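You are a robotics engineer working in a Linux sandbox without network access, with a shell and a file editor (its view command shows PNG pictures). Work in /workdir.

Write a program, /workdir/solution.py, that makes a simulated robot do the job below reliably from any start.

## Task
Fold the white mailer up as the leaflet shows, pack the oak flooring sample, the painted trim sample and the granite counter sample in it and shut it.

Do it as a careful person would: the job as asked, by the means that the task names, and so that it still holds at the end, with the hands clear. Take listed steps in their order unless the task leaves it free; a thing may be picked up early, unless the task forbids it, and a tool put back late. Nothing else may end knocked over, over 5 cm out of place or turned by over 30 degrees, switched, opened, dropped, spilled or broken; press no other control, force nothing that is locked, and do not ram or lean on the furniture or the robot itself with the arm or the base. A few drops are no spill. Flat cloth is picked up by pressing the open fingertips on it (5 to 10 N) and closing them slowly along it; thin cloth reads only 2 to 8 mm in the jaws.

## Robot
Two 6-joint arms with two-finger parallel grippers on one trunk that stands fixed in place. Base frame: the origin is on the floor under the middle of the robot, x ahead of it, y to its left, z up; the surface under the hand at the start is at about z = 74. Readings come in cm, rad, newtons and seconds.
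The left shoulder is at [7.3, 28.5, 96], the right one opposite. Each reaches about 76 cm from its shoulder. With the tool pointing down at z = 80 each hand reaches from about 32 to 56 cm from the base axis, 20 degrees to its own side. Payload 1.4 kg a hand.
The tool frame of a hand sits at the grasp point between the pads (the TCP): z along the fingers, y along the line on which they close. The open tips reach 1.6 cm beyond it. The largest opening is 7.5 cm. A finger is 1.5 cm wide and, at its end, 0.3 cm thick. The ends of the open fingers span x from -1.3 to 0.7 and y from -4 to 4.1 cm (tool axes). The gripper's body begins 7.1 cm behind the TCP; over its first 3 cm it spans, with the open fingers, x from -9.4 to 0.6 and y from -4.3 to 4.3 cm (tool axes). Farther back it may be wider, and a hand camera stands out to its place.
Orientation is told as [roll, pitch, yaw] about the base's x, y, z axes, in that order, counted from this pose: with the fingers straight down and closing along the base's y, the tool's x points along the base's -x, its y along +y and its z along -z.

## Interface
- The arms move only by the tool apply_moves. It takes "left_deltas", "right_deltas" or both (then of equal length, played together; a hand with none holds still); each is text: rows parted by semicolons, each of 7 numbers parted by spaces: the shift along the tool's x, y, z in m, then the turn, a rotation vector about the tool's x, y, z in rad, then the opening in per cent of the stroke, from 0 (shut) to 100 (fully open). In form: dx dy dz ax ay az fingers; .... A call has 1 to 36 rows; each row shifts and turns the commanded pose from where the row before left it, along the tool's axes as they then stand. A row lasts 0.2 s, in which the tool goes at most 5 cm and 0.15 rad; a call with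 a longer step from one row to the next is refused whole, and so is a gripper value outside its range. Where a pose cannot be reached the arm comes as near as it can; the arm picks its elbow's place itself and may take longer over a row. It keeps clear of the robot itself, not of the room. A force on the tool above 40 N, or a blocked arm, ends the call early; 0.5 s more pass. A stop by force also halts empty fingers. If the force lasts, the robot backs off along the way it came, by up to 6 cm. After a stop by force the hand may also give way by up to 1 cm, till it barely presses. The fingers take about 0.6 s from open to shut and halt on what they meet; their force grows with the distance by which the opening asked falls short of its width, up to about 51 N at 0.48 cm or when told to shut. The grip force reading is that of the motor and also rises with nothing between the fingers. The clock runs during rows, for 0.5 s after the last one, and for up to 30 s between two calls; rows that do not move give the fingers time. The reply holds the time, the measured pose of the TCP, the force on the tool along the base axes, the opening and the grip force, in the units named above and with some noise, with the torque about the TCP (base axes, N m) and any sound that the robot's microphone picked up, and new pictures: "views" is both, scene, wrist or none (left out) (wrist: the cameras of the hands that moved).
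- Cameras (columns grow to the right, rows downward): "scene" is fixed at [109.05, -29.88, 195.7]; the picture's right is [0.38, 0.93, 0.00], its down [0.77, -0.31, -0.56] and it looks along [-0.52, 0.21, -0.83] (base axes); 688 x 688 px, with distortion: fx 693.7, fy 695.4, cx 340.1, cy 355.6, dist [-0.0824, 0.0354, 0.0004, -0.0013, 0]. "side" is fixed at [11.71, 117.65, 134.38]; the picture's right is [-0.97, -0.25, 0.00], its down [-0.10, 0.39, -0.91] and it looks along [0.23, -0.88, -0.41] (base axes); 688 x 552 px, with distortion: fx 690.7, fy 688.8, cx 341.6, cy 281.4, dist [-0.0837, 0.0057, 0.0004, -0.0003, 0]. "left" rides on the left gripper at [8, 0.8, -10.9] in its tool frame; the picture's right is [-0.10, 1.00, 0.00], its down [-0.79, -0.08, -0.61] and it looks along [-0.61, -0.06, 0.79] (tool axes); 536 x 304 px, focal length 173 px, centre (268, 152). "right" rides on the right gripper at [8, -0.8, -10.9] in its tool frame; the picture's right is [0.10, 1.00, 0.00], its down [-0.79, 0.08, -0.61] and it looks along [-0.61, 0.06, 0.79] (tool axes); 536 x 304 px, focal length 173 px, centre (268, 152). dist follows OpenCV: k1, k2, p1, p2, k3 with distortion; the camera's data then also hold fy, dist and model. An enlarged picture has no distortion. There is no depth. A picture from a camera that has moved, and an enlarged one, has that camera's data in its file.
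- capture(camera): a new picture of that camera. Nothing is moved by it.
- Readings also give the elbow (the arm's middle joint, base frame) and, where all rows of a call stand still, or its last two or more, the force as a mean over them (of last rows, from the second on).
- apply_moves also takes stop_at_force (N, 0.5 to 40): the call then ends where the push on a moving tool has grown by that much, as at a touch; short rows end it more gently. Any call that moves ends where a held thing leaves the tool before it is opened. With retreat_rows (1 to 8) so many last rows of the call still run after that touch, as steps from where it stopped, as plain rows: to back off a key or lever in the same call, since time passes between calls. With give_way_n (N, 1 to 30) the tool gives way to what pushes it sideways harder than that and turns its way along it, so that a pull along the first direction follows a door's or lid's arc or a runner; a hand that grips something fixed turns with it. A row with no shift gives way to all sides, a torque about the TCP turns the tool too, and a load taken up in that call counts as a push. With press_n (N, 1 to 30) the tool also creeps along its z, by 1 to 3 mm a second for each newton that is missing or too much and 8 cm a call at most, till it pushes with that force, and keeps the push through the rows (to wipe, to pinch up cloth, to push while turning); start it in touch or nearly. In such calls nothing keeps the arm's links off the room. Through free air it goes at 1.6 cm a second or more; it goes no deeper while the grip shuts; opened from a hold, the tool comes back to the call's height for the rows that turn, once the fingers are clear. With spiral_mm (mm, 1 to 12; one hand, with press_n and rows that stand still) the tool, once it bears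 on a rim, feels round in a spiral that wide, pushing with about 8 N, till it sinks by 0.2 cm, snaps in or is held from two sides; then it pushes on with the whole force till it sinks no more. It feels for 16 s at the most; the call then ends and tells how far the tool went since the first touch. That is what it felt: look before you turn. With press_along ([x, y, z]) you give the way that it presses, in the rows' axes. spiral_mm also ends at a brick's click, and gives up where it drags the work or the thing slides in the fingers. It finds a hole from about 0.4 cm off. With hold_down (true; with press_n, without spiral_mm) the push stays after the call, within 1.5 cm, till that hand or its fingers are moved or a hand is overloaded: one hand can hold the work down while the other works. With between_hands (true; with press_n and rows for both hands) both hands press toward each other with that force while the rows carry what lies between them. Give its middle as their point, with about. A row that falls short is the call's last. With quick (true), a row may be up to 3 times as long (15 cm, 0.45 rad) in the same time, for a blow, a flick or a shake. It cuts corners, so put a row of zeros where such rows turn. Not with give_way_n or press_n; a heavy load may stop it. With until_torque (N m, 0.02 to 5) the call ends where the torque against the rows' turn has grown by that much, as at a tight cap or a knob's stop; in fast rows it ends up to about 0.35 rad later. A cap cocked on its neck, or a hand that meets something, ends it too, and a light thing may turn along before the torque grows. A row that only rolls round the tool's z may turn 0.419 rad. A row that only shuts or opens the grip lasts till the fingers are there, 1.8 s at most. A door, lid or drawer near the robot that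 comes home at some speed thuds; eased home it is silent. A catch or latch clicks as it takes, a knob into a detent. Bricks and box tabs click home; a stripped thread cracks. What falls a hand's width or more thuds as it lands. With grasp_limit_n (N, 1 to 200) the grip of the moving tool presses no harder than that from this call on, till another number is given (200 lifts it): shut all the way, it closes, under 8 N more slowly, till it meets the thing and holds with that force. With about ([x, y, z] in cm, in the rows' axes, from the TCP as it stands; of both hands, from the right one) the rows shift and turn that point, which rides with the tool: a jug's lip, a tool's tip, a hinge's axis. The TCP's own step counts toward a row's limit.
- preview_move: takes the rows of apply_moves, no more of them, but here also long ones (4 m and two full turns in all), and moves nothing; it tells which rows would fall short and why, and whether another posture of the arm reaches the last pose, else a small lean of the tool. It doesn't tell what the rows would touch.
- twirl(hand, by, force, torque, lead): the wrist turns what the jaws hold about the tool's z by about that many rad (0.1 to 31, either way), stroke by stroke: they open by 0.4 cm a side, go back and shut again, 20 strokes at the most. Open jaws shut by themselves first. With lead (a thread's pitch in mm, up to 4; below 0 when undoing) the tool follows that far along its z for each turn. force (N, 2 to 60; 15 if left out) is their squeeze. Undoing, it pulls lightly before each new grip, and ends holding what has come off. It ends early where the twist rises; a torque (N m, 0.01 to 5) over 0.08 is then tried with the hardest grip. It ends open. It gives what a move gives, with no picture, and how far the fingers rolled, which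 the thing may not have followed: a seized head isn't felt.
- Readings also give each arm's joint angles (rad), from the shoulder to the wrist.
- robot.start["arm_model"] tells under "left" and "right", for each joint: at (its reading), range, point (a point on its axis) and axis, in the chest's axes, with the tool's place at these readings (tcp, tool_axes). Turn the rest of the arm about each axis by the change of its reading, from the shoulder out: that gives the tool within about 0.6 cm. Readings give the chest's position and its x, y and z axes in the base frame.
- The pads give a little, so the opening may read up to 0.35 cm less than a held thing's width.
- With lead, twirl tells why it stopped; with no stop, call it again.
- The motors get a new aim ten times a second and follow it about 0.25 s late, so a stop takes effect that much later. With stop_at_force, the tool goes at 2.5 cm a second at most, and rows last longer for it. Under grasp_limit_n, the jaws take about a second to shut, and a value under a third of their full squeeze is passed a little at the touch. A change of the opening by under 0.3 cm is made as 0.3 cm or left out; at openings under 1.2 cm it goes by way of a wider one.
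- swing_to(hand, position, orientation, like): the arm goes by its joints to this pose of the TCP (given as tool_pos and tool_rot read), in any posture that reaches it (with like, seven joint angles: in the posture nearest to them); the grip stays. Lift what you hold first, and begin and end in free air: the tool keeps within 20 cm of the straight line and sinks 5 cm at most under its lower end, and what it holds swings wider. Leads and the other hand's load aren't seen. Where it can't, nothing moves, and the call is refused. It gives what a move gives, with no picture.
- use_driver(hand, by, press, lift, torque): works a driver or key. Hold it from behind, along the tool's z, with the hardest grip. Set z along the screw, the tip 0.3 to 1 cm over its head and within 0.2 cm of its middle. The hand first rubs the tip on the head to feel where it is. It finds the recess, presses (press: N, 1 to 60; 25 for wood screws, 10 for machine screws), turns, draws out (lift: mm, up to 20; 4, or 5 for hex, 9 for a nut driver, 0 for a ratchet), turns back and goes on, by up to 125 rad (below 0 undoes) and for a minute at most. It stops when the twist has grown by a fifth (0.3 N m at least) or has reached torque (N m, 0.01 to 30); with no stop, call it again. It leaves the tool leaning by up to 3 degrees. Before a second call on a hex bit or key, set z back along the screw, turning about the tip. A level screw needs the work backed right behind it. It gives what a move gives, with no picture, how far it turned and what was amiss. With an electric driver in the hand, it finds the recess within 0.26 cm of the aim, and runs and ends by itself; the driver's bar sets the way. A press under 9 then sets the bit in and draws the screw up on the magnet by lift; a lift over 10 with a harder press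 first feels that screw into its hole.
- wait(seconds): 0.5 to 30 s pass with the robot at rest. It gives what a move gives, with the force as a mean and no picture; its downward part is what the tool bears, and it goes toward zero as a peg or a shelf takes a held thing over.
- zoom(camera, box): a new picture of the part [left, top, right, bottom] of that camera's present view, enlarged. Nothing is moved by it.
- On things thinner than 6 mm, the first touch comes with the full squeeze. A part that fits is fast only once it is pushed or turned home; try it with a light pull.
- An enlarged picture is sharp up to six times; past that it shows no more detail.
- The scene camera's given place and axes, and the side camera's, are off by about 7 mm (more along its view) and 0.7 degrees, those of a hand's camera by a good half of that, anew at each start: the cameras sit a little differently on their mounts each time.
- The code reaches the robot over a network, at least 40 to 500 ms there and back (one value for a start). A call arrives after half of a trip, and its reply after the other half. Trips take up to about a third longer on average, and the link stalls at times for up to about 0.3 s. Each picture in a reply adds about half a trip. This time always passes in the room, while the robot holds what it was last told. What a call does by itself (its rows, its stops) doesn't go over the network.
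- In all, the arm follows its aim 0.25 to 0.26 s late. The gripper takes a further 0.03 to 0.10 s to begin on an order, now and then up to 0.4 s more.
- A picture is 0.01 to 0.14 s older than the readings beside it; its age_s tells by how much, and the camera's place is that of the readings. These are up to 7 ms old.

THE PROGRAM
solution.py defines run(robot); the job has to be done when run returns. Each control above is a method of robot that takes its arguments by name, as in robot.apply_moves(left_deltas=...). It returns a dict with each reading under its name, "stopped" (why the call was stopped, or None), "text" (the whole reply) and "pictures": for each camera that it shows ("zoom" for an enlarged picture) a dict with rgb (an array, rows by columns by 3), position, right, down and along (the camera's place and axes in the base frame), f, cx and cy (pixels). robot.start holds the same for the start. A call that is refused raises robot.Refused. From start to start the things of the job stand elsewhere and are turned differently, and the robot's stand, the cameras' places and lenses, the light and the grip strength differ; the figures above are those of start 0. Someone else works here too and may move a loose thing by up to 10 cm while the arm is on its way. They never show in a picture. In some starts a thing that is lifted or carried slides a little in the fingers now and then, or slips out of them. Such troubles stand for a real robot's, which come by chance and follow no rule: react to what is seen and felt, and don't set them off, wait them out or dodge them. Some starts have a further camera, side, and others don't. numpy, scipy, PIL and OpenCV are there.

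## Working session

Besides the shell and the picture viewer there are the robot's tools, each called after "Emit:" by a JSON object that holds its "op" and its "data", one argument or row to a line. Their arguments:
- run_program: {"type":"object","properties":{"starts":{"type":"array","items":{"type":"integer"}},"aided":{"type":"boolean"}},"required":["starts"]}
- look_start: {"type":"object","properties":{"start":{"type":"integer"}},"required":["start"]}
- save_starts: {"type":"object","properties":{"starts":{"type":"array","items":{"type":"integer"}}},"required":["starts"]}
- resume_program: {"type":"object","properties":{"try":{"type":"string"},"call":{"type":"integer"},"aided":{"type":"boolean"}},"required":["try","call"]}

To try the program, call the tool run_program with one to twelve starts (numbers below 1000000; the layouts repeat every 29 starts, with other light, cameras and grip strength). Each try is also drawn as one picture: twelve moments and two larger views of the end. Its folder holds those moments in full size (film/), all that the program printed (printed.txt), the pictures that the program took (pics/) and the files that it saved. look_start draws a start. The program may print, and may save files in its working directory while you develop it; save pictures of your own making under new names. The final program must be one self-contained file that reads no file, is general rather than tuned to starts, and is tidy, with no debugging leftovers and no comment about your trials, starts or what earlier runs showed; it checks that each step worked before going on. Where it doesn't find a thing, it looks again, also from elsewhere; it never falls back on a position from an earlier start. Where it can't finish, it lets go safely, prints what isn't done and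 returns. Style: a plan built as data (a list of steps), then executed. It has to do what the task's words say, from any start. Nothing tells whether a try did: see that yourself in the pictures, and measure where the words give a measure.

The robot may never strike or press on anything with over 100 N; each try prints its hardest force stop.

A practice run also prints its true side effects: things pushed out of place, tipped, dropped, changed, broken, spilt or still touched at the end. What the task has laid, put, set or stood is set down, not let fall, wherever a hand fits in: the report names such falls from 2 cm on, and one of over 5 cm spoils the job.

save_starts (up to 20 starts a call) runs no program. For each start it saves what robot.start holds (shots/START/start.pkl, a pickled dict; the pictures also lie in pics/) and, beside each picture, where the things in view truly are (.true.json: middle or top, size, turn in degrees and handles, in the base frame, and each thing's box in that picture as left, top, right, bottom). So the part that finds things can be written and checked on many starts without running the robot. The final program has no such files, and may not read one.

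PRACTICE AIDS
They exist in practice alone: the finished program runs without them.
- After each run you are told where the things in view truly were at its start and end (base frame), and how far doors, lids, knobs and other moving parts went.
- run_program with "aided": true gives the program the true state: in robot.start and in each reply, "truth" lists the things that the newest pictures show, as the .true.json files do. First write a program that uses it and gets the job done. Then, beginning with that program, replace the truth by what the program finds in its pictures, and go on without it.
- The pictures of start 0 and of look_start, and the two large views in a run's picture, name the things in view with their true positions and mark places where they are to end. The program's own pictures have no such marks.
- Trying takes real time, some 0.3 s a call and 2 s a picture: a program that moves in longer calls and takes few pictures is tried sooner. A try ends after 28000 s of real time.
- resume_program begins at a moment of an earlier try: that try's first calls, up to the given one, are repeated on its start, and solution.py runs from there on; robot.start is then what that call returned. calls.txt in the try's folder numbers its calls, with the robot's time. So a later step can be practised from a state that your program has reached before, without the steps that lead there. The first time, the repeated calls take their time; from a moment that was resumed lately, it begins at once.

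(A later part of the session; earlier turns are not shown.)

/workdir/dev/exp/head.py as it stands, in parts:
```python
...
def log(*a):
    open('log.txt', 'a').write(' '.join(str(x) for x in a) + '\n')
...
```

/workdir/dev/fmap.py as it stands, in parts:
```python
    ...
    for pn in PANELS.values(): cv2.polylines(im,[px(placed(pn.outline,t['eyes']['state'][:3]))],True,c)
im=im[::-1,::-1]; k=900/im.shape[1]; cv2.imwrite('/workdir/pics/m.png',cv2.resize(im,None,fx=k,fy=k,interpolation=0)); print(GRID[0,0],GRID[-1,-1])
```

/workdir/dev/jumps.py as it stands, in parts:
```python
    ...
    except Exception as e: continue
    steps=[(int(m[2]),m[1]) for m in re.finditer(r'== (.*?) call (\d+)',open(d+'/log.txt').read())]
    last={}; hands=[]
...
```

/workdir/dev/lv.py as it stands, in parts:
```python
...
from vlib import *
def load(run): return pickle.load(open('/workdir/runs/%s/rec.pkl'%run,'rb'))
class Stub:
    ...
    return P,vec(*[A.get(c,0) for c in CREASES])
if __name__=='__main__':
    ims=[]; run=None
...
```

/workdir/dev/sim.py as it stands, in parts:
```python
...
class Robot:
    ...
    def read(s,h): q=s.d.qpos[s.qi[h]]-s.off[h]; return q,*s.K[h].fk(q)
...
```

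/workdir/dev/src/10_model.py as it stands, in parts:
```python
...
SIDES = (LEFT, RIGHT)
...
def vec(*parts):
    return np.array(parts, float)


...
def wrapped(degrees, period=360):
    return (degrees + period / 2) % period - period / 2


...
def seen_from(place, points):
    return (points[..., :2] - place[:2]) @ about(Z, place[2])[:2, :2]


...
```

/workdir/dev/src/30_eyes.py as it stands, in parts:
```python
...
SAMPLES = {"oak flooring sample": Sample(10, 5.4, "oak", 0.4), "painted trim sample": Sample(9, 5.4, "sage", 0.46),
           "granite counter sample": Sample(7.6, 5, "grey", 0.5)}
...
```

Emit:
{"op": "run_program", "data": {
  "starts": [208,179,220,221,223,224,225,226],
  "aided": true
}}

```text
start 208: the program ran to its end; ended at 485 s after 297 calls; force stops 0; side effects: none; picture: runs/072_start208/film.png
truly, at the start (base frame, cm): white mailer middle [41.1, -4.9, 74.1], turned -109.0 degrees; oak flooring sample middle [59.5, 29.6, 74.8], turned 101.0 degrees; white mailer inside top [41.5, -5.0, 74.3], turned -109.0 degrees; painted trim sample middle [56.8, -31.6, 74.8], turned 44.0 degrees; granite counter sample middle [40.5, -33.6, 74.8], turned 28.0 degrees; white mailer right inner wall middle [34.4, -24.4, 74.1], turned to 0.0 degrees (shut 90.0, open 0.0); white mailer right wall top middle [35.6, -20.8, 74.1], turned to 0.0 degrees (shut 90.0, open 0.0); white mailer right outer wall middle [36.9, -17.1, 74.1], turned to -0.0 degrees (shut 90.0, open 0.0); white mailer front wall middle [32.7, -2.0, 74.1], turned to -0.0 degrees (shut 90.0, open 0.0); white mailer left front ear middle [36.5, 8.7, 74.1], turned to -0.0 degrees (shut 90.0, open 0.0); white mailer right back ear middle [45.7, -18.6,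 74.1], turned to 0.0 degrees (shut 90.0, open 0.0); white mailer right front ear middle [29.1, -12.8, 74.1], turned to -0.0 degrees (shut 90.0, open 0.0); white mailer left outer wall middle [45.4, 7.3, 74.1], turned to -0.0 degrees (shut 90.0, open 0.0); white mailer right lid wing middle [54.3, -20.9, 74.1], turned to 0.0 degrees (shut 90.0, open 0.0); white mailer left wall top middle [46.6, 10.9, 74.1], turned to 0.0 degrees (shut 90.0, open 0.0); white mailer back wall middle [49.6, -7.9, 74.1], turned to -0.0 degrees (shut 90.0, open 0.0)
truly, at the end (base frame, cm): white mailer middle [39.6, 0.7, 74.1], turned -91.0 degrees; oak flooring sample middle [40.5, -0.3, 75.1], turned 92.0 degrees; white mailer inside top [40.0, 0.7, 74.3], turned -91.0 degrees; painted trim sample middle [40.1, 0.7, 76.7], turned 89.0 degrees; granite counter sample middle [39.8, 0.7, 78.3], turned 91.0 degrees; white mailer right lid wing middle [45.2, -10.2, 86.4], turned to -1.1 degrees (shut 90.0, open 0.0); white mailer right wall top middle [39.4, -8.3, 81.3], turned to 88.6 degrees (shut 90.0, open 0.0); white mailer right outer wall middle [39.4, -8.7, 77.7], turned to 89.6 degrees (shut 90.0, open 0.0); white mailer right inner wall middle [39.4, -7.9, 77.8], turned to 90.8 degrees (shut 90.0, open 0.0); white mailer right front ear middle [36.4, -8.3, 77.6], turned to 89.5 degrees (shut 90.0, open 0.0); white mailer right back ear middle [42.5, -8.4, 77.6], turned to 89.5 degrees (shut 90.0, open 0.0); white mailer lid middle [45.3, 0.6, 86.5], turned to -1.4 degrees (shut 90.0, open 0.0); white mailer front wall middle [34.1, 0.8, 77.7], turned to 89.2 degrees (shut 90.0, open 0.0); white mailer back wall middle [45.0, 0.6, 77.7], turned to 89.2 degrees (shut 90.0, open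 0.0); white mailer tuck flap middle [45.6, 0.6, 94.9], turned to -0.5 degrees (shut 90.0, open 0.0); white mailer left wall top middle [39.7, 9.7, 81.3], turned to 89.2 degrees (shut 90.0, open 0.0)
truly, parts that move: white mailer right inner wall turns from 90 (shut) to 0 (open) degrees: 0 at the start, 0 to 131.7 on the way, 90.8 at the end; white mailer right wall top turns from 90 (shut) to 0 (open) degrees: 0 at the start, 0 to 89.8 on the way, 88.6 at the end; white mailer right outer wall turns from 90 (shut) to 0 (open) degrees: -0 at the start, -4.2 to 90.4 on the way, 89.6 at the end; white mailer front wall turns from 90 (shut) to 0 (open) degrees: -0 at the start, -0 to 158.9 on the way, 89.2 at the end; white mailer left front ear turns from 90 (shut) to 0 (open) degrees: -0 at the start, -70.4 to 90 on the way, 89.5 at the end; white mailer right back ear turns from 90 (shut) to 0 (open) degrees: 0 at the start, 0 to 91 on the way, 89.5 at the end; white mailer right front ear turns from 90 (shut) to 0 (open) degrees: -0 at the start, -70.4 to 90 on the way, 89.5 at the end; white mailer left outer wall turns from 90 (shut) to 0 (open) degrees: -0 at the start, -0 to 90.3 on the way, 89.6 at the end

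start 179: the program ran to its end; ended at 514 s after 283 calls; force stops 0; side effects: none; picture: runs/072_start179/film.png
truly, at the start (base frame, cm): white mailer middle [41.1, -4.9, 74.1], turned -109.0 degrees; oak flooring sample middle [59.5, 29.6, 74.8], turned 101.0 degrees; white mailer inside top [41.5, -5.0, 74.3], turned -109.0 degrees; painted trim sample middle [56.8, -31.6, 74.8], turned 44.0 degrees; granite counter sample middle [40.5, -33.6, 74.8], turned 28.0 degrees; white mailer front wall middle [32.7, -2.0, 74.1], turned to -0.0 degrees (shut 90.0, open 0.0); white mailer left front ear middle [36.5, 8.7, 74.1], turned to -0.0 degrees (shut 90.0, open 0.0); white mailer right inner wall middle [34.4, -24.4, 74.1], turned to 0.0 degrees (shut 90.0, open 0.0); white mailer right wall top middle [35.6, -20.8, 74.1], turned to 0.0 degrees (shut 90.0, open 0.0); white mailer right outer wall middle [36.9, -17.1, 74.1], turned to -0.0 degrees (shut 90.0, open 0.0); white mailer right front ear middle [29.1, -12.8, 74.1], turned to -0.0 degrees (shut 90.0, open 0.0); white mailer left outer wall middle [45.4, 7.3, 74.1], turned to -0.0 degrees (shut 90.0, open 0.0); white mailer right back ear middle [45.7, -18.6, 74.1], turned to 0.0 degrees (shut 90.0, open 0.0); white mailer left wall top middle [46.6, 10.9, 74.1], turned to 0.0 degrees (shut 90.0, open 0.0); white mailer left inner wall middle [47.9, 14.6, 74.1], turned to 0.0 degrees (shut 90.0, open 0.0); white mailer right lid wing middle [54.3, -20.9, 74.1], turned to 0.0 degrees (shut 90.0, open 0.0)
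truly, at the end (base frame, cm): white mailer middle [39.2, 0.4, 74.1], turned -92.0 degrees; oak flooring sample middle [40.4, 1.3, 75.1], turned 90.0 degrees; white mailer inside top [39.6, 0.4, 74.3], turned -92.0 degrees; painted trim sample middle [39.6, 0.1, 76.7], turned 89.0 degrees; granite counter sample middle [39.4, 0.1, 78.3], turned 89.0 degrees; white mailer right lid wing middle [44.6, -10.6, 86.4], turned to -1.0 degrees (shut 90.0, open 0.0); white mailer right wall top middle [38.9, -8.6, 81.3], turned to 85.3 degrees (shut 90.0, open 0.0); white mailer right outer wall middle [38.9, -9.0, 77.7], turned to 89.6 degrees (shut 90.0, open 0.0); white mailer right inner wall middle [38.9, -8.3, 77.8], turned to 94.1 degrees (shut 90.0, open 0.0); white mailer right back ear middle [42.0, -8.7, 77.6], turned to 89.5 degrees (shut 90.0, open 0.0); white mailer right front ear middle [35.9, -8.5, 77.6], turned to 89.5 degrees (shut 90.0, open 0.0); white mailer lid middle [44.9, 0.2, 86.5], turned to -1.4 degrees (shut 90.0, open 0.0); white mailer back wall middle [44.6, 0.2, 77.7], turned to 89.1 degrees (shut 90.0, open 0.0); white mailer front wall middle [33.7, 0.5, 77.7], turned to 89.2 degrees (shut 90.0, open 0.0); white mailer tuck flap middle [45.3, 0.2, 94.9], turned to -0.7 degrees (shut 90.0, open 0.0); white mailer left wall top middle [39.5, 9.4, 81.3], turned to 89.9 degrees (shut 90.0, open 0.0)
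truly, parts that move: white mailer front wall turns from 90 (shut) to 0 (open) degrees: -0 at the start, -0 to 159.2 on the way, 89.2 at the end; white mailer left front ear turns from 90 (shut) to 0 (open) degrees: -0 at the start, -71.3 to 90 on the way, 89.5 at the end; white mailer right inner wall turns from 90 (shut) to 0 (open) degrees: 0 at the start, 0 to 130.1 on the way, 94.1 at the end; white mailer right wall top turns from 90 (shut) to 0 (open) degrees: 0 at the start, 0 to 86.4 on the way, 85.3 at the end; white mailer right outer wall turns from 90 (shut) to 0 (open) degrees: -0 at the start, -4.7 to 90.4 on the way, 89.6 at the end; white mailer right front ear turns from 90 (shut) to 0 (open) degrees: -0 at the start, -71.3 to 90 on the way, 89.5 at the end; white mailer left outer wall turns from 90 (shut) to 0 (open) degrees: -0 at the start, -0 to 90.3 on the way, 89.6 at the end; white mailer right back ear turns from 90 (shut) to 0 (open) degrees: 0 at the start, 0 to 90.9 on the way, 89.5 at the end

start 220: the program ran to its end; ended at 513 s after 285 calls; force stops 0; side effects: none; picture: runs/072_start220/film.png
truly, at the start (base frame, cm): white mailer middle [42.9, -3.2, 74.1], turned -88.0 degrees; oak flooring sample middle [37.0, 31.7, 74.8], turned -17.0 degrees; white mailer inside top [43.3, -3.2, 74.3], turned -88.0 degrees; painted trim sample middle [42.6, -41.2, 74.8], turned -92.0 degrees; granite counter sample middle [56.5, -27.8, 74.8], turned -4.0 degrees; white mailer right front ear middle [34.6, -15.0, 74.1], turned to -0.0 degrees (shut 90.0, open 0.0); white mailer front wall middle [34.0, -3.6, 74.1], turned to 0.0 degrees (shut 90.0, open 0.0); white mailer right outer wall middle [43.4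, -16.1, 74.1], turned to -0.0 degrees (shut 90.0, open 0.0); white mailer right wall top middle [43.6, -20.0, 74.1], turned to 0.0 degrees (shut 90.0, open 0.0); white mailer right inner wall middle [43.8, -23.8, 74.1], turned to 0.0 degrees (shut 90.0, open 0.0); white mailer right back ear middle [52.2, -14.2, 74.1], turned to 0.0 degrees (shut 90.0, open 0.0); white mailer left front ear middle [33.6, 7.8, 74.1], turned to -0.0 degrees (shut 90.0, open 0.0); white mailer back wall middle [51.8, -2.8, 74.1], turned to -0.0 degrees (shut 90.0, open 0.0); white mailer left inner wall middle [42.0, 17.4, 74.1], turned to 0.0 degrees (shut 90.0, open 0.0); white mailer left outer wall middle [42.3, 9.7, 74.1], turned to -0.0 degrees (shut 90.0, open 0.0); white mailer right lid wing middle [61.0, -13.2, 74.1], turned to 0.0 degrees (shut 90.0, open 0.0)
truly, at the end (base frame, cm): white mailer middle [38.6, 0.5, 74.1], turned -89.0 degrees; oak flooring sample middle [39.7, 0.8, 75.1], turned -87.0 degrees; white mailer inside top [39.0, 0.5, 74.3], turned -89.0 degrees; painted trim sample middle [39.3, 0.3, 76.7], turned 90.0 degrees; granite counter sample middle [39.1, 0.2, 78.3], turned 91.0 degrees; white mailer right lid wing middle [44.6, -10.3, 86.4], turned to -1.3 degrees (shut 90.0, open 0.0); white mailer right wall top middle [38.8, -8.6, 81.3], turned to 89.0 degrees (shut 90.0, open 0.0); white mailer right outer wall middle [38.8, -8.9, 77.7], turned to 89.6 degrees (shut 90.0, open 0.0); white mailer right back ear middle [41.8, -8.5, 77.6], turned to 89.5 degrees (shut 90.0, open 0.0); white mailer right inner wall middle [38.8, -8.2, 77.8], turned to 90.4 degrees (shut 90.0, open 0.0); white mailer right front ear middle [35.7, -8.6, 77.6], turned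 to 89.5 degrees (shut 90.0, open 0.0); white mailer lid middle [44.4, 0.6, 86.5], turned to -1.5 degrees (shut 90.0, open 0.0); white mailer back wall middle [44.1, 0.6, 77.7], turned to 89.0 degrees (shut 90.0, open 0.0); white mailer front wall middle [33.2, 0.4, 77.7], turned to 89.2 degrees (shut 90.0, open 0.0); white mailer tuck flap middle [44.8, 0.6, 94.9], turned to -1.0 degrees (shut 90.0, open 0.0); white mailer left wall top middle [38.5, 9.5, 81.3], turned to 89.0 degrees (shut 90.0, open 0.0)
truly, parts that move: white mailer right front ear turns from 90 (shut) to 0 (open) degrees: -0 at the start, -27.9 to 90 on the way, 89.5 at the end; white mailer front wall turns from 90 (shut) to 0 (open) degrees: 0 at the start, 0 to 147.2 on the way, 89.2 at the end; white mailer right outer wall turns from 90 (shut) to 0 (open) degrees: -0 at the start, -3.9 to 90.4 on the way, 89.6 at the end; white mailer right wall top turns from 90 (shut) to 0 (open) degrees: 0 at the start, 0 to 90.2 on the way, 89 at the end; white mailer right inner wall turns from 90 (shut) to 0 (open) degrees: 0 at the start, 0 to 130.1 on the way, 90.4 at the end; white mailer right back ear turns from 90 (shut) to 0 (open) degrees: 0 at the start, 0 to 92.9 on the way, 89.5 at the end; white mailer left front ear turns from 90 (shut) to 0 (open) degrees: -0 at the start, -27.9 to 90 on the way, 89.5 at the end; white mailer back wall turns from 90 (shut) to 0 (open) degrees: -0 at the start, -0.2 to 91.1 on the way, 89 at the end

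start 221: the program ran to its end; ended at 411 s after 296 calls; force stops 0; side effects: none; picture: runs/072_start221/film.png
truly, at the start (base frame, cm): white mailer middle [44.2, -13.8, 74.1], turned -96.0 degrees; oak flooring sample middle [46.8, 24.6, 74.8], turned 150.0 degrees; white mailer inside top [44.6, -13.9, 74.3], turned -96.0 degrees; painted trim sample middle [60.9, -42.1, 74.8], turned -74.0 degrees; granite counter sample middle [48.0, -50.5, 74.8], turned -129.0 degrees; white mailer left front ear middle [36.7, -1.6, 74.1], turned to -0.0 degrees (shut 90.0, open 0.0); white mailer right front ear middle [34.3, -24.2, 74.1], turned to -0.0 degrees (shut 90.0, open 0.0); white mailer front wall middle [35.4, -12.9, 74.1], turned to 0.0 degrees (shut 90.0, open 0.0); white mailer left outer wall middle [45.6, -1.0, 74.1], turned to -0.0 degrees (shut 90.0, open 0.0); white mailer left wall top middle [46.0, 2.8, 74.1], turned to 0.0 degrees (shut 90.0, open 0.0); white mailer left inner wall middle [46.4, 6.6, 74.1], turned to 0.0 degrees (shut 90.0, open 0.0); white mailer right wall top middle [42.4, -30.5, 74.1], turned to 0.0 degrees (shut 90.0, open 0.0); white mailer right inner wall middle [42.0, -34.3, 74.1], turned to 0.0 degrees (shut 90.0, open 0.0); white mailer right outer wall middle [42.9, -26.7, 74.1], turned to -0.0 degrees (shut 90.0, open 0.0); white mailer left back ear middle [54.2, -3.5, 74.1], turned to 0.0 degrees (shut 90.0, open 0.0); white mailer right back ear middle [51.8, -26.1, 74.1], turned to 0.0 degrees (shut 90.0, open 0.0)
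truly, at the end (base frame, cm): white mailer middle [38.8, 0.9, 74.1], turned -90.0 degrees; oak flooring sample middle [39.9, 0.9, 75.1], turned 90.0 degrees; white mailer inside top [39.2, 0.9, 74.3], turned -90.0 degrees; painted trim sample middle [39.7, 2.0, 76.7], turned 88.0 degrees; granite counter sample middle [39.2, 0.4, 78.3], turned -88.0 degrees; white mailer right lid wing middle [44.5, -10.0, 86.4], turned to -0.5 degrees (shut 90.0, open 0.0); white mailer right wall top middle [38.8, -8.2, 81.3], turned to 89.4 degrees (shut 90.0, open 0.0); white mailer right outer wall middle [38.8, -8.5, 77.7], turned to 89.6 degrees (shut 90.0, open 0.0); white mailer right inner wall middle [38.8, -7.8, 77.8], turned to 90.0 degrees (shut 90.0, open 0.0); white mailer right back ear middle [41.9, -8.2, 77.6], turned to 89.5 degrees (shut 90.0, open 0.0); white mailer right front ear middle [35.8, -8.2, 77.6], turned to 89.5 degrees (shut 90.0, open 0.0); white mailer lid middle [44.5, 0.8, 86.5], turned to -1.3 degrees (shut 90.0, open 0.0); white mailer back wall middle [44.3, 0.8, 77.7], turned to 89.1 degrees (shut 90.0, open 0.0); white mailer front wall middle [33.4, 0.9, 77.7], turned to 89.2 degrees (shut 90.0, open 0.0); white mailer tuck flap middle [44.9, 0.8, 94.9], turned to -0.6 degrees (shut 90.0, open 0.0); white mailer left wall top middle [38.8, 9.9, 81.3], turned to 89.6 degrees (shut 90.0, open 0.0)
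truly, parts that move: white mailer left front ear turns from 90 (shut) to 0 (open) degrees: -0 at the start, -73.5 to 90 on the way, 89.5 at the end; white mailer right front ear turns from 90 (shut) to 0 (open) degrees: -0 at the start, -73.5 to 90 on the way, 89.5 at the end; white mailer front wall turns from 90 (shut) to 0 (open) degrees: 0 at the start, 0 to 159.9 on the way, 89.2 at the end; white mailer left outer wall turns from 90 (shut) to 0 (open) degrees: -0 at the start, -0 to 90.3 on the way, 89.6 at the end; white mailer left wall top turns from 90 (shut) to 0 (open) degrees: 0 at the start, 0 to 90.8 on the way, 89.6 at the end; white mailer left inner wall turns from 90 (shut) to 0 (open) degrees: 0 at the start, 0 to 106.8 on the way, 89.8 at the end; white mailer right wall top turns from 90 (shut) to 0 (open) degrees: 0 at the start, 0 to 99.2 on the way, 89.4 at the end; white mailer right inner wall turns from 90 (shut) to 0 (open) degrees: 0 at the start, 0 to 107.5 on the way, 90 at the end

start 223: the program ran to its end; ended at 507 s after 311 calls; force stops 0; side effects: none; picture: runs/072_start223/film.png
truly, at the start (base frame, cm): white mailer middle [46.0, 8.7, 74.1], turned -79.0 degrees; oak flooring sample middle [53.7, 46.9, 74.8], turned -120.0 degrees; white mailer inside top [46.4, 8.7, 74.3], turned -79.0 degrees; painted trim sample middle [68.8, -13.9, 74.8], turned -134.0 degrees; granite counter sample middle [50.2, -25.3, 74.8], turned 18.0 degrees; white mailer left front ear middle [35.3, 18.2, 74.1], turned to -0.0 degrees (shut 90.0, open 0.0); white mailer right front ear middle [39.5, -4.2, 74.1], turned to -0.0 degrees (shut 90.0, open 0.0); white mailer left outer wall middle [43.7, 21.3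, 74.1], turned to -0.0 degrees (shut 90.0, open 0.0); white mailer left wall top middle [43.0, 25.2, 74.1], turned to 0.0 degrees (shut 90.0, open 0.0); white mailer front wall middle [37.3, 7.0, 74.1], turned to 0.0 degrees (shut 90.0, open 0.0); white mailer left inner wall middle [42.3, 28.9, 74.1], turned to 0.0 degrees (shut 90.0, open 0.0); white mailer right outer wall middle [48.4, -4.0, 74.1], turned to -0.0 degrees (shut 90.0, open 0.0); white mailer right wall top middle [49.1, -7.8, 74.1], turned to 0.0 degrees (shut 90.0, open 0.0); white mailer left back ear middle [52.6, 21.5, 74.1], turned to 0.0 degrees (shut 90.0, open 0.0); white mailer right inner wall middle [49.8, -11.6, 74.1], turned to 0.0 degrees (shut 90.0, open 0.0); white mailer back wall middle [54.8, 10.3, 74.1], turned to -0.0 degrees (shut 90.0, open 0.0)
truly, at the end (base frame, cm): white mailer middle [40.4, 0.3, 74.1], turned -89.0 degrees; oak flooring sample middle [41.5, -0.1, 75.1], turned 91.0 degrees; white mailer inside top [40.8, 0.3, 74.3], turned -89.0 degrees; painted trim sample middle [41.2, -0.1, 76.7], turned -90.0 degrees; granite counter sample middle [40.8, 0.6, 78.3], turned 93.0 degrees; white mailer right lid wing middle [46.3, -10.5, 86.4], turned to -1.3 degrees (shut 90.0, open 0.0); white mailer right wall top middle [40.5, -8.8, 81.3], turned to 89.3 degrees (shut 90.0, open 0.0); white mailer right outer wall middle [40.5, -9.1, 77.7], turned to 89.6 degrees (shut 90.0, open 0.0); white mailer right inner wall middle [40.5, -8.4, 77.8], turned to 90.1 degrees (shut 90.0, open 0.0); white mailer right front ear middle [37.4, -8.8, 77.6], turned to 89.5 degrees (shut 90.0, open 0.0); white mailer right back ear middle [43.5, -8.7, 77.6], turned to 89.5 degrees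 (shut 90.0, open 0.0); white mailer lid middle [46.1, 0.3, 86.5], turned to -1.4 degrees (shut 90.0, open 0.0); white mailer front wall middle [34.9, 0.2, 77.7], turned to 89.2 degrees (shut 90.0, open 0.0); white mailer back wall middle [45.8, 0.3, 77.7], turned to 88.9 degrees (shut 90.0, open 0.0); white mailer tuck flap middle [46.5, 0.3, 94.9], turned to -0.5 degrees (shut 90.0, open 0.0); white mailer left wall top middle [40.3, 9.3, 81.3], turned to 89.6 degrees (shut 90.0, open 0.0)
truly, parts that move: white mailer left front ear turns from 90 (shut) to 0 (open) degrees: -0 at the start, -72.8 to 90 on the way, 89.5 at the end; white mailer right front ear turns from 90 (shut) to 0 (open) degrees: -0 at the start, -72.8 to 90 on the way, 89.5 at the end; white mailer left outer wall turns from 90 (shut) to 0 (open) degrees: -0 at the start, -0 to 90.4 on the way, 89.6 at the end; white mailer left wall top turns from 90 (shut) to 0 (open) degrees: 0 at the start, 0 to 90.8 on the way, 89.6 at the end; white mailer front wall turns from 90 (shut) to 0 (open) degrees: 0 at the start, 0 to 159.6 on the way, 89.2 at the end; white mailer left inner wall turns from 90 (shut) to 0 (open) degrees: 0 at the start, 0 to 131.8 on the way, 89.8 at the end; white mailer right outer wall turns from 90 (shut) to 0 (open) degrees: -0 at the start, -0.2 to 90.4 on the way, 89.6 at the end; white mailer right wall top turns from 90 (shut) to 0 (open) degrees: 0 at the start, 0 to 90.5 on the way, 89.3 at the end

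start 224: the program ran to its end; ended at 491 s after 294 calls; force stops 0; side effects: none; picture: runs/072_start224/film.png
truly, at the start (base frame, cm): white mailer middle [42.6, -1.4, 74.1], turned -94.0 degrees; oak flooring sample middle [46.6, 39.7, 74.8], turned 104.0 degrees; white mailer inside top [43.0, -1.4, 74.3], turned -94.0 degrees; painted trim sample middle [31.9, -20.6, 74.8], turned 79.0 degrees; granite counter sample middle [52.0, -38.4, 74.8], turned 33.0 degrees; white mailer right front ear middle [33.0, -12.1, 74.1], turned to -0.0 degrees (shut 90.0, open 0.0); white mailer left front ear middle [34.7, 10.7, 74.1], turned to -0.0 degrees (shut 90.0, open 0.0); white mailer front wall middle [33.7, -0.7, 74.1], turned to 0.0 degrees (shut 90.0, open 0.0); white mailer left outer wall middle [43.6, 11.5, 74.1], turned to -0.0 degrees (shut 90.0, open 0.0); white mailer right outer wall middle [41.7, -14.2, 74.1], turned to -0.0 degrees (shut 90.0, open 0.0); white mailer right wall top middle [41.4, -18.1, 74.1], turned to 0.0 degrees (shut 90.0, open 0.0); white mailer left wall top middle [43.9, 15.4, 74.1], turned to 0.0 degrees (shut 90.0, open 0.0); white mailer right inner wall middle [41.1, -21.9, 74.1], turned to 0.0 degrees (shut 90.0, open 0.0); white mailer left inner wall middle [44.1, 19.2, 74.1], turned to 0.0 degrees (shut 90.0, open 0.0); white mailer left back ear middle [52.2, 9.4, 74.1], turned to 0.0 degrees (shut 90.0, open 0.0); white mailer right back ear middle [50.6, -13.4, 74.1], turned to 0.0 degrees (shut 90.0, open 0.0)
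truly, at the end (base frame, cm): white mailer middle [38.7, -0.4, 74.1], turned -89.0 degrees; oak flooring sample middle [39.7, -0.7, 75.1], turned -90.0 degrees; white mailer inside top [39.1, -0.4, 74.3], turned -89.0 degrees; painted trim sample middle [39.5, -0.1, 76.7], turned -90.0 degrees; granite counter sample middle [39.5, -0.7, 78.3], turned 91.0 degrees; white mailer right lid wing middle [44.6, -11.1, 86.4], turned to -1.2 degrees (shut 90.0, open 0.0); white mailer right wall top middle [38.7, -9.4, 81.3], turned to 86.9 degrees (shut 90.0, open 0.0); white mailer right outer wall middle [38.8, -9.7, 77.7], turned to 89.6 degrees (shut 90.0, open 0.0); white mailer right inner wall middle [38.7, -9.0, 77.8], turned to 92.5 degrees (shut 90.0, open 0.0); white mailer right front ear middle [35.7, -9.4, 77.6], turned to 89.5 degrees (shut 90.0, open 0.0); white mailer right back ear middle [41.8, -9.4, 77.6], turned to 89.5 degrees (shut 90.0, open 0.0); white mailer lid middle [44.4, -0.3, 86.5], turned to -1.3 degrees (shut 90.0, open 0.0); white mailer back wall middle [44.1, -0.3, 77.7], turned to 89.0 degrees (shut 90.0, open 0.0); white mailer front wall middle [33.2, -0.4, 77.7], turned to 89.3 degrees (shut 90.0, open 0.0); white mailer tuck flap middle [44.8, -0.3, 94.9], turned to -0.6 degrees (shut 90.0, open 0.0); white mailer left wall top middle [38.6, 8.6, 81.3], turned to 84.2 degrees (shut 90.0, open 0.0)
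truly, parts that move: white mailer right front ear turns from 90 (shut) to 0 (open) degrees: -0 at the start, -69.1 to 90 on the way, 89.5 at the end; white mailer left front ear turns from 90 (shut) to 0 (open) degrees: -0 at the start, -69.1 to 90 on the way, 89.5 at the end; white mailer front wall turns from 90 (shut) to 0 (open) degrees: 0 at the start, 0 to 158.6 on the way, 89.3 at the end; white mailer left outer wall turns from 90 (shut) to 0 (open) degrees: -0 at the start, -0 to 90.4 on the way, 89.6 at the end; white mailer right outer wall turns from 90 (shut) to 0 (open) degrees: -0 at the start, -4.9 to 90.4 on the way, 89.6 at the end; white mailer right wall top turns from 90 (shut) to 0 (open) degrees: 0 at the start, 0 to 88.1 on the way, 86.9 at the end; white mailer left wall top turns from 90 (shut) to 0 (open) degrees: 0 at the start, 0 to 85.4 on the way, 84.2 at the end; white mailer right inner wall turns from 90 (shut) to 0 (open) degrees: 0 at the start, 0 to 128.2 on the way, 92.5 at the end

start 225: the program ran to its end; ended at 499 s after 310 calls; force stops 0; side effects: none; picture: runs/072_start225/film.png
truly, at the start (base frame, cm): white mailer middle [42.2, 9.3, 74.1], turned -109.0 degrees; oak flooring sample middle [45.5, 39.2, 74.8], turned -1.0 degrees; white mailer inside top [42.6, 9.2, 74.3], turned -109.0 degrees; painted trim sample middle [53.0, -21.1, 74.8], turned -130.0 degrees; granite counter sample middle [40.0, -25.9, 74.8], turned -8.0 degrees; white mailer right inner wall middle [35.4, -10.1, 74.1], turned to 0.0 degrees (shut 90.0, open 0.0); white mailer right wall top middle [36.6, -6.5, 74.1], turned to 0.0 degrees (shut 90.0, open 0.0); white mailer right outer wall middle [37.9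, -2.9, 74.1], turned to -0.0 degrees (shut 90.0, open 0.0); white mailer right front ear middle [30.1, 1.5, 74.1], turned to -0.0 degrees (shut 90.0, open 0.0); white mailer front wall middle [33.8, 12.3, 74.1], turned to 0.0 degrees (shut 90.0, open 0.0); white mailer right back ear middle [46.7, -4.4, 74.1], turned to 0.0 degrees (shut 90.0, open 0.0); white mailer left front ear middle [37.7, 23.0, 74.1], turned to -0.0 degrees (shut 90.0, open 0.0); white mailer left outer wall middle [46.5, 21.5, 74.1], turned to -0.0 degrees (shut 90.0, open 0.0); white mailer right lid wing middle [55.3, -6.8, 74.1], turned to 0.0 degrees (shut 90.0, open 0.0); white mailer left wall top middle [47.8, 25.1, 74.1], turned to 0.0 degrees (shut 90.0, open 0.0); white mailer back wall middle [50.7, 6.3, 74.1], turned to -0.0 degrees (shut 90.0, open 0.0)
truly, at the end (base frame, cm): white mailer middle [39.0, 0.2, 74.1], turned -89.0 degrees; oak flooring sample middle [40.4, -0.1, 75.1], turned -89.0 degrees; white mailer inside top [39.4, 0.2, 74.3], turned -89.0 degrees; painted trim sample middle [39.7, -0.1, 76.7], turned -91.0 degrees; granite counter sample middle [39.7, 0.2, 78.3], turned 90.0 degrees; white mailer right lid wing middle [45.0, -10.6, 86.4], turned to -1.2 degrees (shut 90.0, open 0.0); white mailer right wall top middle [39.2, -8.9, 81.3], turned to 85.1 degrees (shut 90.0, open 0.0); white mailer right outer wall middle [39.2, -9.2, 77.7], turned to 89.6 degrees (shut 90.0, open 0.0); white mailer right inner wall middle [39.2, -8.5, 77.8], turned to 94.3 degrees (shut 90.0, open 0.0); white mailer right back ear middle [42.2, -8.8, 77.6], turned to 89.5 degrees (shut 90.0, open 0.0); white mailer lid middle [44.8, 0.3, 86.5], turned to -1.3 degrees (shut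 90.0, open 0.0); white mailer back wall middle [44.5, 0.3, 77.7], turned to 89.0 degrees (shut 90.0, open 0.0); white mailer front wall middle [33.6, 0.1, 77.7], turned to 89.3 degrees (shut 90.0, open 0.0); white mailer tuck flap middle [45.1, 0.3, 94.9], turned to -0.6 degrees (shut 90.0, open 0.0); white mailer left wall top middle [38.9, 9.2, 81.3], turned to 82.1 degrees (shut 90.0, open 0.0); white mailer left inner wall middle [38.9, 8.8, 77.9], turned to 97.3 degrees (shut 90.0, open 0.0)
truly, parts that move: white mailer right inner wall turns from 90 (shut) to 0 (open) degrees: 0 at the start, 0 to 132.6 on the way, 94.3 at the end; white mailer right wall top turns from 90 (shut) to 0 (open) degrees: 0 at the start, 0 to 86.3 on the way, 85.1 at the end; white mailer right outer wall turns from 90 (shut) to 0 (open) degrees: -0 at the start, -1.7 to 90.4 on the way, 89.6 at the end; white mailer right front ear turns from 90 (shut) to 0 (open) degrees: -0 at the start, -71.1 to 90 on the way, 89.5 at the end; white mailer front wall turns from 90 (shut) to 0 (open) degrees: 0 at the start, 0 to 159.1 on the way, 89.3 at the end; white mailer right back ear turns from 90 (shut) to 0 (open) degrees: 0 at the start, 0 to 91.6 on the way, 89.5 at the end; white mailer left front ear turns from 90 (shut) to 0 (open) degrees: -0 at the start, -71.1 to 90 on the way, 89.5 at the end; white mailer left outer wall turns from 90 (shut) to 0 (open) degrees: -0 at the start, -0 to 90.4 on the way, 89.7 at the end

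start 226: the program ran to its end; ended at 391 s after 280 calls; force stops 0; side effects: none; picture: runs/072_start226/film.png
truly, at the start (base frame, cm): white mailer middle [42.8, -4.4, 74.1], turned -107.0 degrees; oak flooring sample middle [56.8, 27.3, 74.8], turned -64.0 degrees; white mailer inside top [43.2, -4.5, 74.3], turned -107.0 degrees; painted trim sample middle [67.8, -27.9, 74.8], turned -32.0 degrees; granite counter sample middle [55.2, -40.2, 74.8], turned 133.0 degrees; white mailer left front ear middle [37.7, 9.1, 74.1], turned to -0.0 degrees (shut 90.0, open 0.0); white mailer right inner wall middle [36.9, -24.1, 74.1], turned to 0.0 degrees (shut 90.0, open 0.0); white mailer right wall top middle [38.0, -20.4, 74.1], turned to 0.0 degrees (shut 90.0, open 0.0); white mailer right outer wall middle [39.1, -16.7, 74.1], turned to -0.0 degrees (shut 90.0, open 0.0); white mailer front wall middle [34.3, -1.8, 74.1], turned to 0.0 degrees (shut 90.0, open 0.0); white mailer right front ear middle [31.1, -12.7, 74.1], turned to -0.0 degrees (shut 90.0, open 0.0); white mailer left outer wall middle [46.5, 8.0, 74.1], turned to -0.0 degrees (shut 90.0, open 0.0); white mailer left wall top middle [47.6, 11.7, 74.1], turned to 0.0 degrees (shut 90.0, open 0.0); white mailer right back ear middle [48.0, -17.8, 74.1], turned to 0.0 degrees (shut 90.0, open 0.0); white mailer left inner wall middle [48.7, 15.4, 74.1], turned to 0.0 degrees (shut 90.0, open 0.0); white mailer left back ear middle [54.5, 4.0, 74.1], turned to 0.0 degrees (shut 90.0, open 0.0)
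truly, at the end (base frame, cm): white mailer middle [39.6, 1.2, 74.1], turned -88.0 degrees; oak flooring sample middle [40.6, 1.3, 75.1], turned -88.0 degrees; white mailer inside top [40.0, 1.3, 74.3], turned -88.0 degrees; painted trim sample middle [40.6, 0.6, 76.7], turned 92.0 degrees; granite counter sample middle [40.4, 2.0, 78.3], turned -89.0 degrees; white mailer right lid wing middle [45.9, -9.4, 86.4], turned to -1.3 degrees (shut 90.0, open 0.0); white mailer right wall top middle [40.0, -7.8, 81.3], turned to 89.5 degrees (shut 90.0, open 0.0); white mailer right outer wall middle [40.0, -8.1, 77.7], turned to 89.6 degrees (shut 90.0, open 0.0); white mailer right inner wall middle [40.0, -7.4, 77.8], turned to 89.9 degrees (shut 90.0, open 0.0); white mailer right back ear middle [43.0, -7.6, 77.6], turned to 89.5 degrees (shut 90.0, open 0.0); white mailer right front ear middle [36.9, -7.9, 77.6], turned to 89.5 degrees (shut 90.0, open 0.0); white mailer lid middle [45.4, 1.5, 86.5], turned to -1.4 degrees (shut 90.0, open 0.0); white mailer back wall middle [45.1, 1.5, 77.7], turned to 88.9 degrees (shut 90.0, open 0.0); white mailer front wall middle [34.2, 1.0, 77.7], turned to 89.1 degrees (shut 90.0, open 0.0); white mailer tuck flap middle [45.8, 1.5, 94.9], turned to -0.8 degrees (shut 90.0, open 0.0); white mailer left wall top middle [39.3, 10.3, 81.3], turned to 87.2 degrees (shut 90.0, open 0.0)
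truly, parts that move: white mailer left front ear turns from 90 (shut) to 0 (open) degrees: -0 at the start, -72.4 to 90 on the way, 89.5 at the end; white mailer right inner wall turns from 90 (shut) to 0 (open) degrees: 0 at the start, 0 to 126.9 on the way, 89.9 at the end; white mailer right wall top turns from 90 (shut) to 0 (open) degrees: 0 at the start, 0 to 90.7 on the way, 89.5 at the end; white mailer right outer wall turns from 90 (shut) to 0 (open) degrees: -0 at the start, -4.5 to 90.4 on the way, 89.6 at the end; white mailer front wall turns from 90 (shut) to 0 (open) degrees: 0 at the start, 0 to 159.5 on the way, 89.1 at the end; white mailer right front ear turns from 90 (shut) to 0 (open) degrees: -0 at the start, -72.4 to 90 on the way, 89.5 at the end; white mailer left outer wall turns from 90 (shut) to 0 (open) degrees: -0 at the start, -0 to 90.4 on the way, 89.6 at the end; white mailer left wall top turns from 90 (shut) to 0 (open) degrees: 0 at the start, 0 to 88.6 on the way, 87.2 at the end
```

```bash
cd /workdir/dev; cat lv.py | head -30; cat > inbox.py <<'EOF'
from lv import *
import glob,re
def cases(pattern):
    for d in sorted(glob.glob('/workdir/runs/'+pattern)):
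        run=d.split('/')[-1]; rec,looks=load(run); txt=open(d+'/log.txt').read()
        steps=[(int(m[2]),m[1]) for m in re.finditer(r'== (.*?) call (\d+)',txt)]
        for L in looks:
            if re.match('lay_in|check_in|centre',L['tag']):
                sides=[s for s in SIDES if 2.5<L['arms'][s][1]<3.5]
                if not sides: continue
                step=[s for c,s in steps if c<L['call']][-1]; name=[k for k in SAMPLES if k in step][0]
                for n in range(L['call'],0,-1):
                    T={t['name']:t for t in rec[n][2].get('truth') or []}
                    if name in T and 'white mailer' in T: break
                b=T['white mailer']; pl=vec(*b['centre'][:2],b['yaw']+90)
                yield run,L,sides[0],name,vec(*seen_from(pl,vec(*T[name]['centre'][:2])),wrapped(T[name]['yaw']-b['yaw'],180))
if __name__=='__main__':
    ims=[]
    for run,L,side,name,true in cases(sys.argv[1]):
        im=cv2.imdecode(L['views'][SIDES.index(side)][0],1)[:200,130:406,::-1]; im=np.ascontiguousarray(im); cv2.putText(im,run[9:]+' '+name[:3],(3,16),0,0.55,(0,255,255),2); ims.append(im)
    while len(ims)%6: ims.append(ims[0]*0)
    cv2.imwrite('/workdir/pics/m.png',np.vstack([np.hstack(ims[i:i+6]) for i in range(0,len(ims),6)]))
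EOF
python3 inbox.py '072_*'; grep -hE "TROUBLE|LOST|tilt" ../runs/072_start*/log.txt | cut -c1-150
```

```text
"""lv.py RUN L# [L#...] : draws recorded looks"""
from vlib import *
def load(run): return pickle.load(open('/workdir/runs/%s/rec.pkl'%run,'rb'))
class Stub:
    def __init__(s,**k): s.__dict__.update(k)
def eyes_of(L):
    E=Eyes.__new__(Eyes); E.state,E.covariance=L['prior'][0].copy(),L['prior'][1].copy(); arms={}
    for s,(q,g) in L['arms'].items(): a=Arm.__new__(Arm); a.side,a.base,a.joints,a.gap=s,vec(6,30*s,96),q,g; a.key=Key(0,0,0 if 4.8<g<5.5 else g,0,0); arms[s]=a
    E.rig=Stub(arms=arms); E.views=[View(dict(rgb=cv2.imdecode(j,1),f=f,cx=c[0],cy=c[1]),p,ax,part,err) for j,f,c,p,ax,part,err in L['views']]; E.hide_arms(); return E
def truth_at(rec,n):
    A={}; P=None
    for _,_,r in rec[:n+1]:
        for t in r.get('truth') or []:
            m=t['name']
            if m=='white mailer': P=vec(*t['centre'][:2],wrapped(t['yaw']+90))
            elif 'now' in t and m.startswith('white mailer'): A[m[13:].replace('lid wing','wing').replace('tuck flap','tuck')]=t['now']
    return P,vec(*[A.get(c,0) for c in CREASES])
if __name__=='__main__':
    ims=[]; run=None
    for a in sys.argv[1:]:
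        if '_' in a: run=a; rec,looks=load(run); continue
        L=looks[int(a)]; ims+=draw(eyes_of(L).views,L['state'],run[4:]+' L'+a)
    sheet(ims)
```

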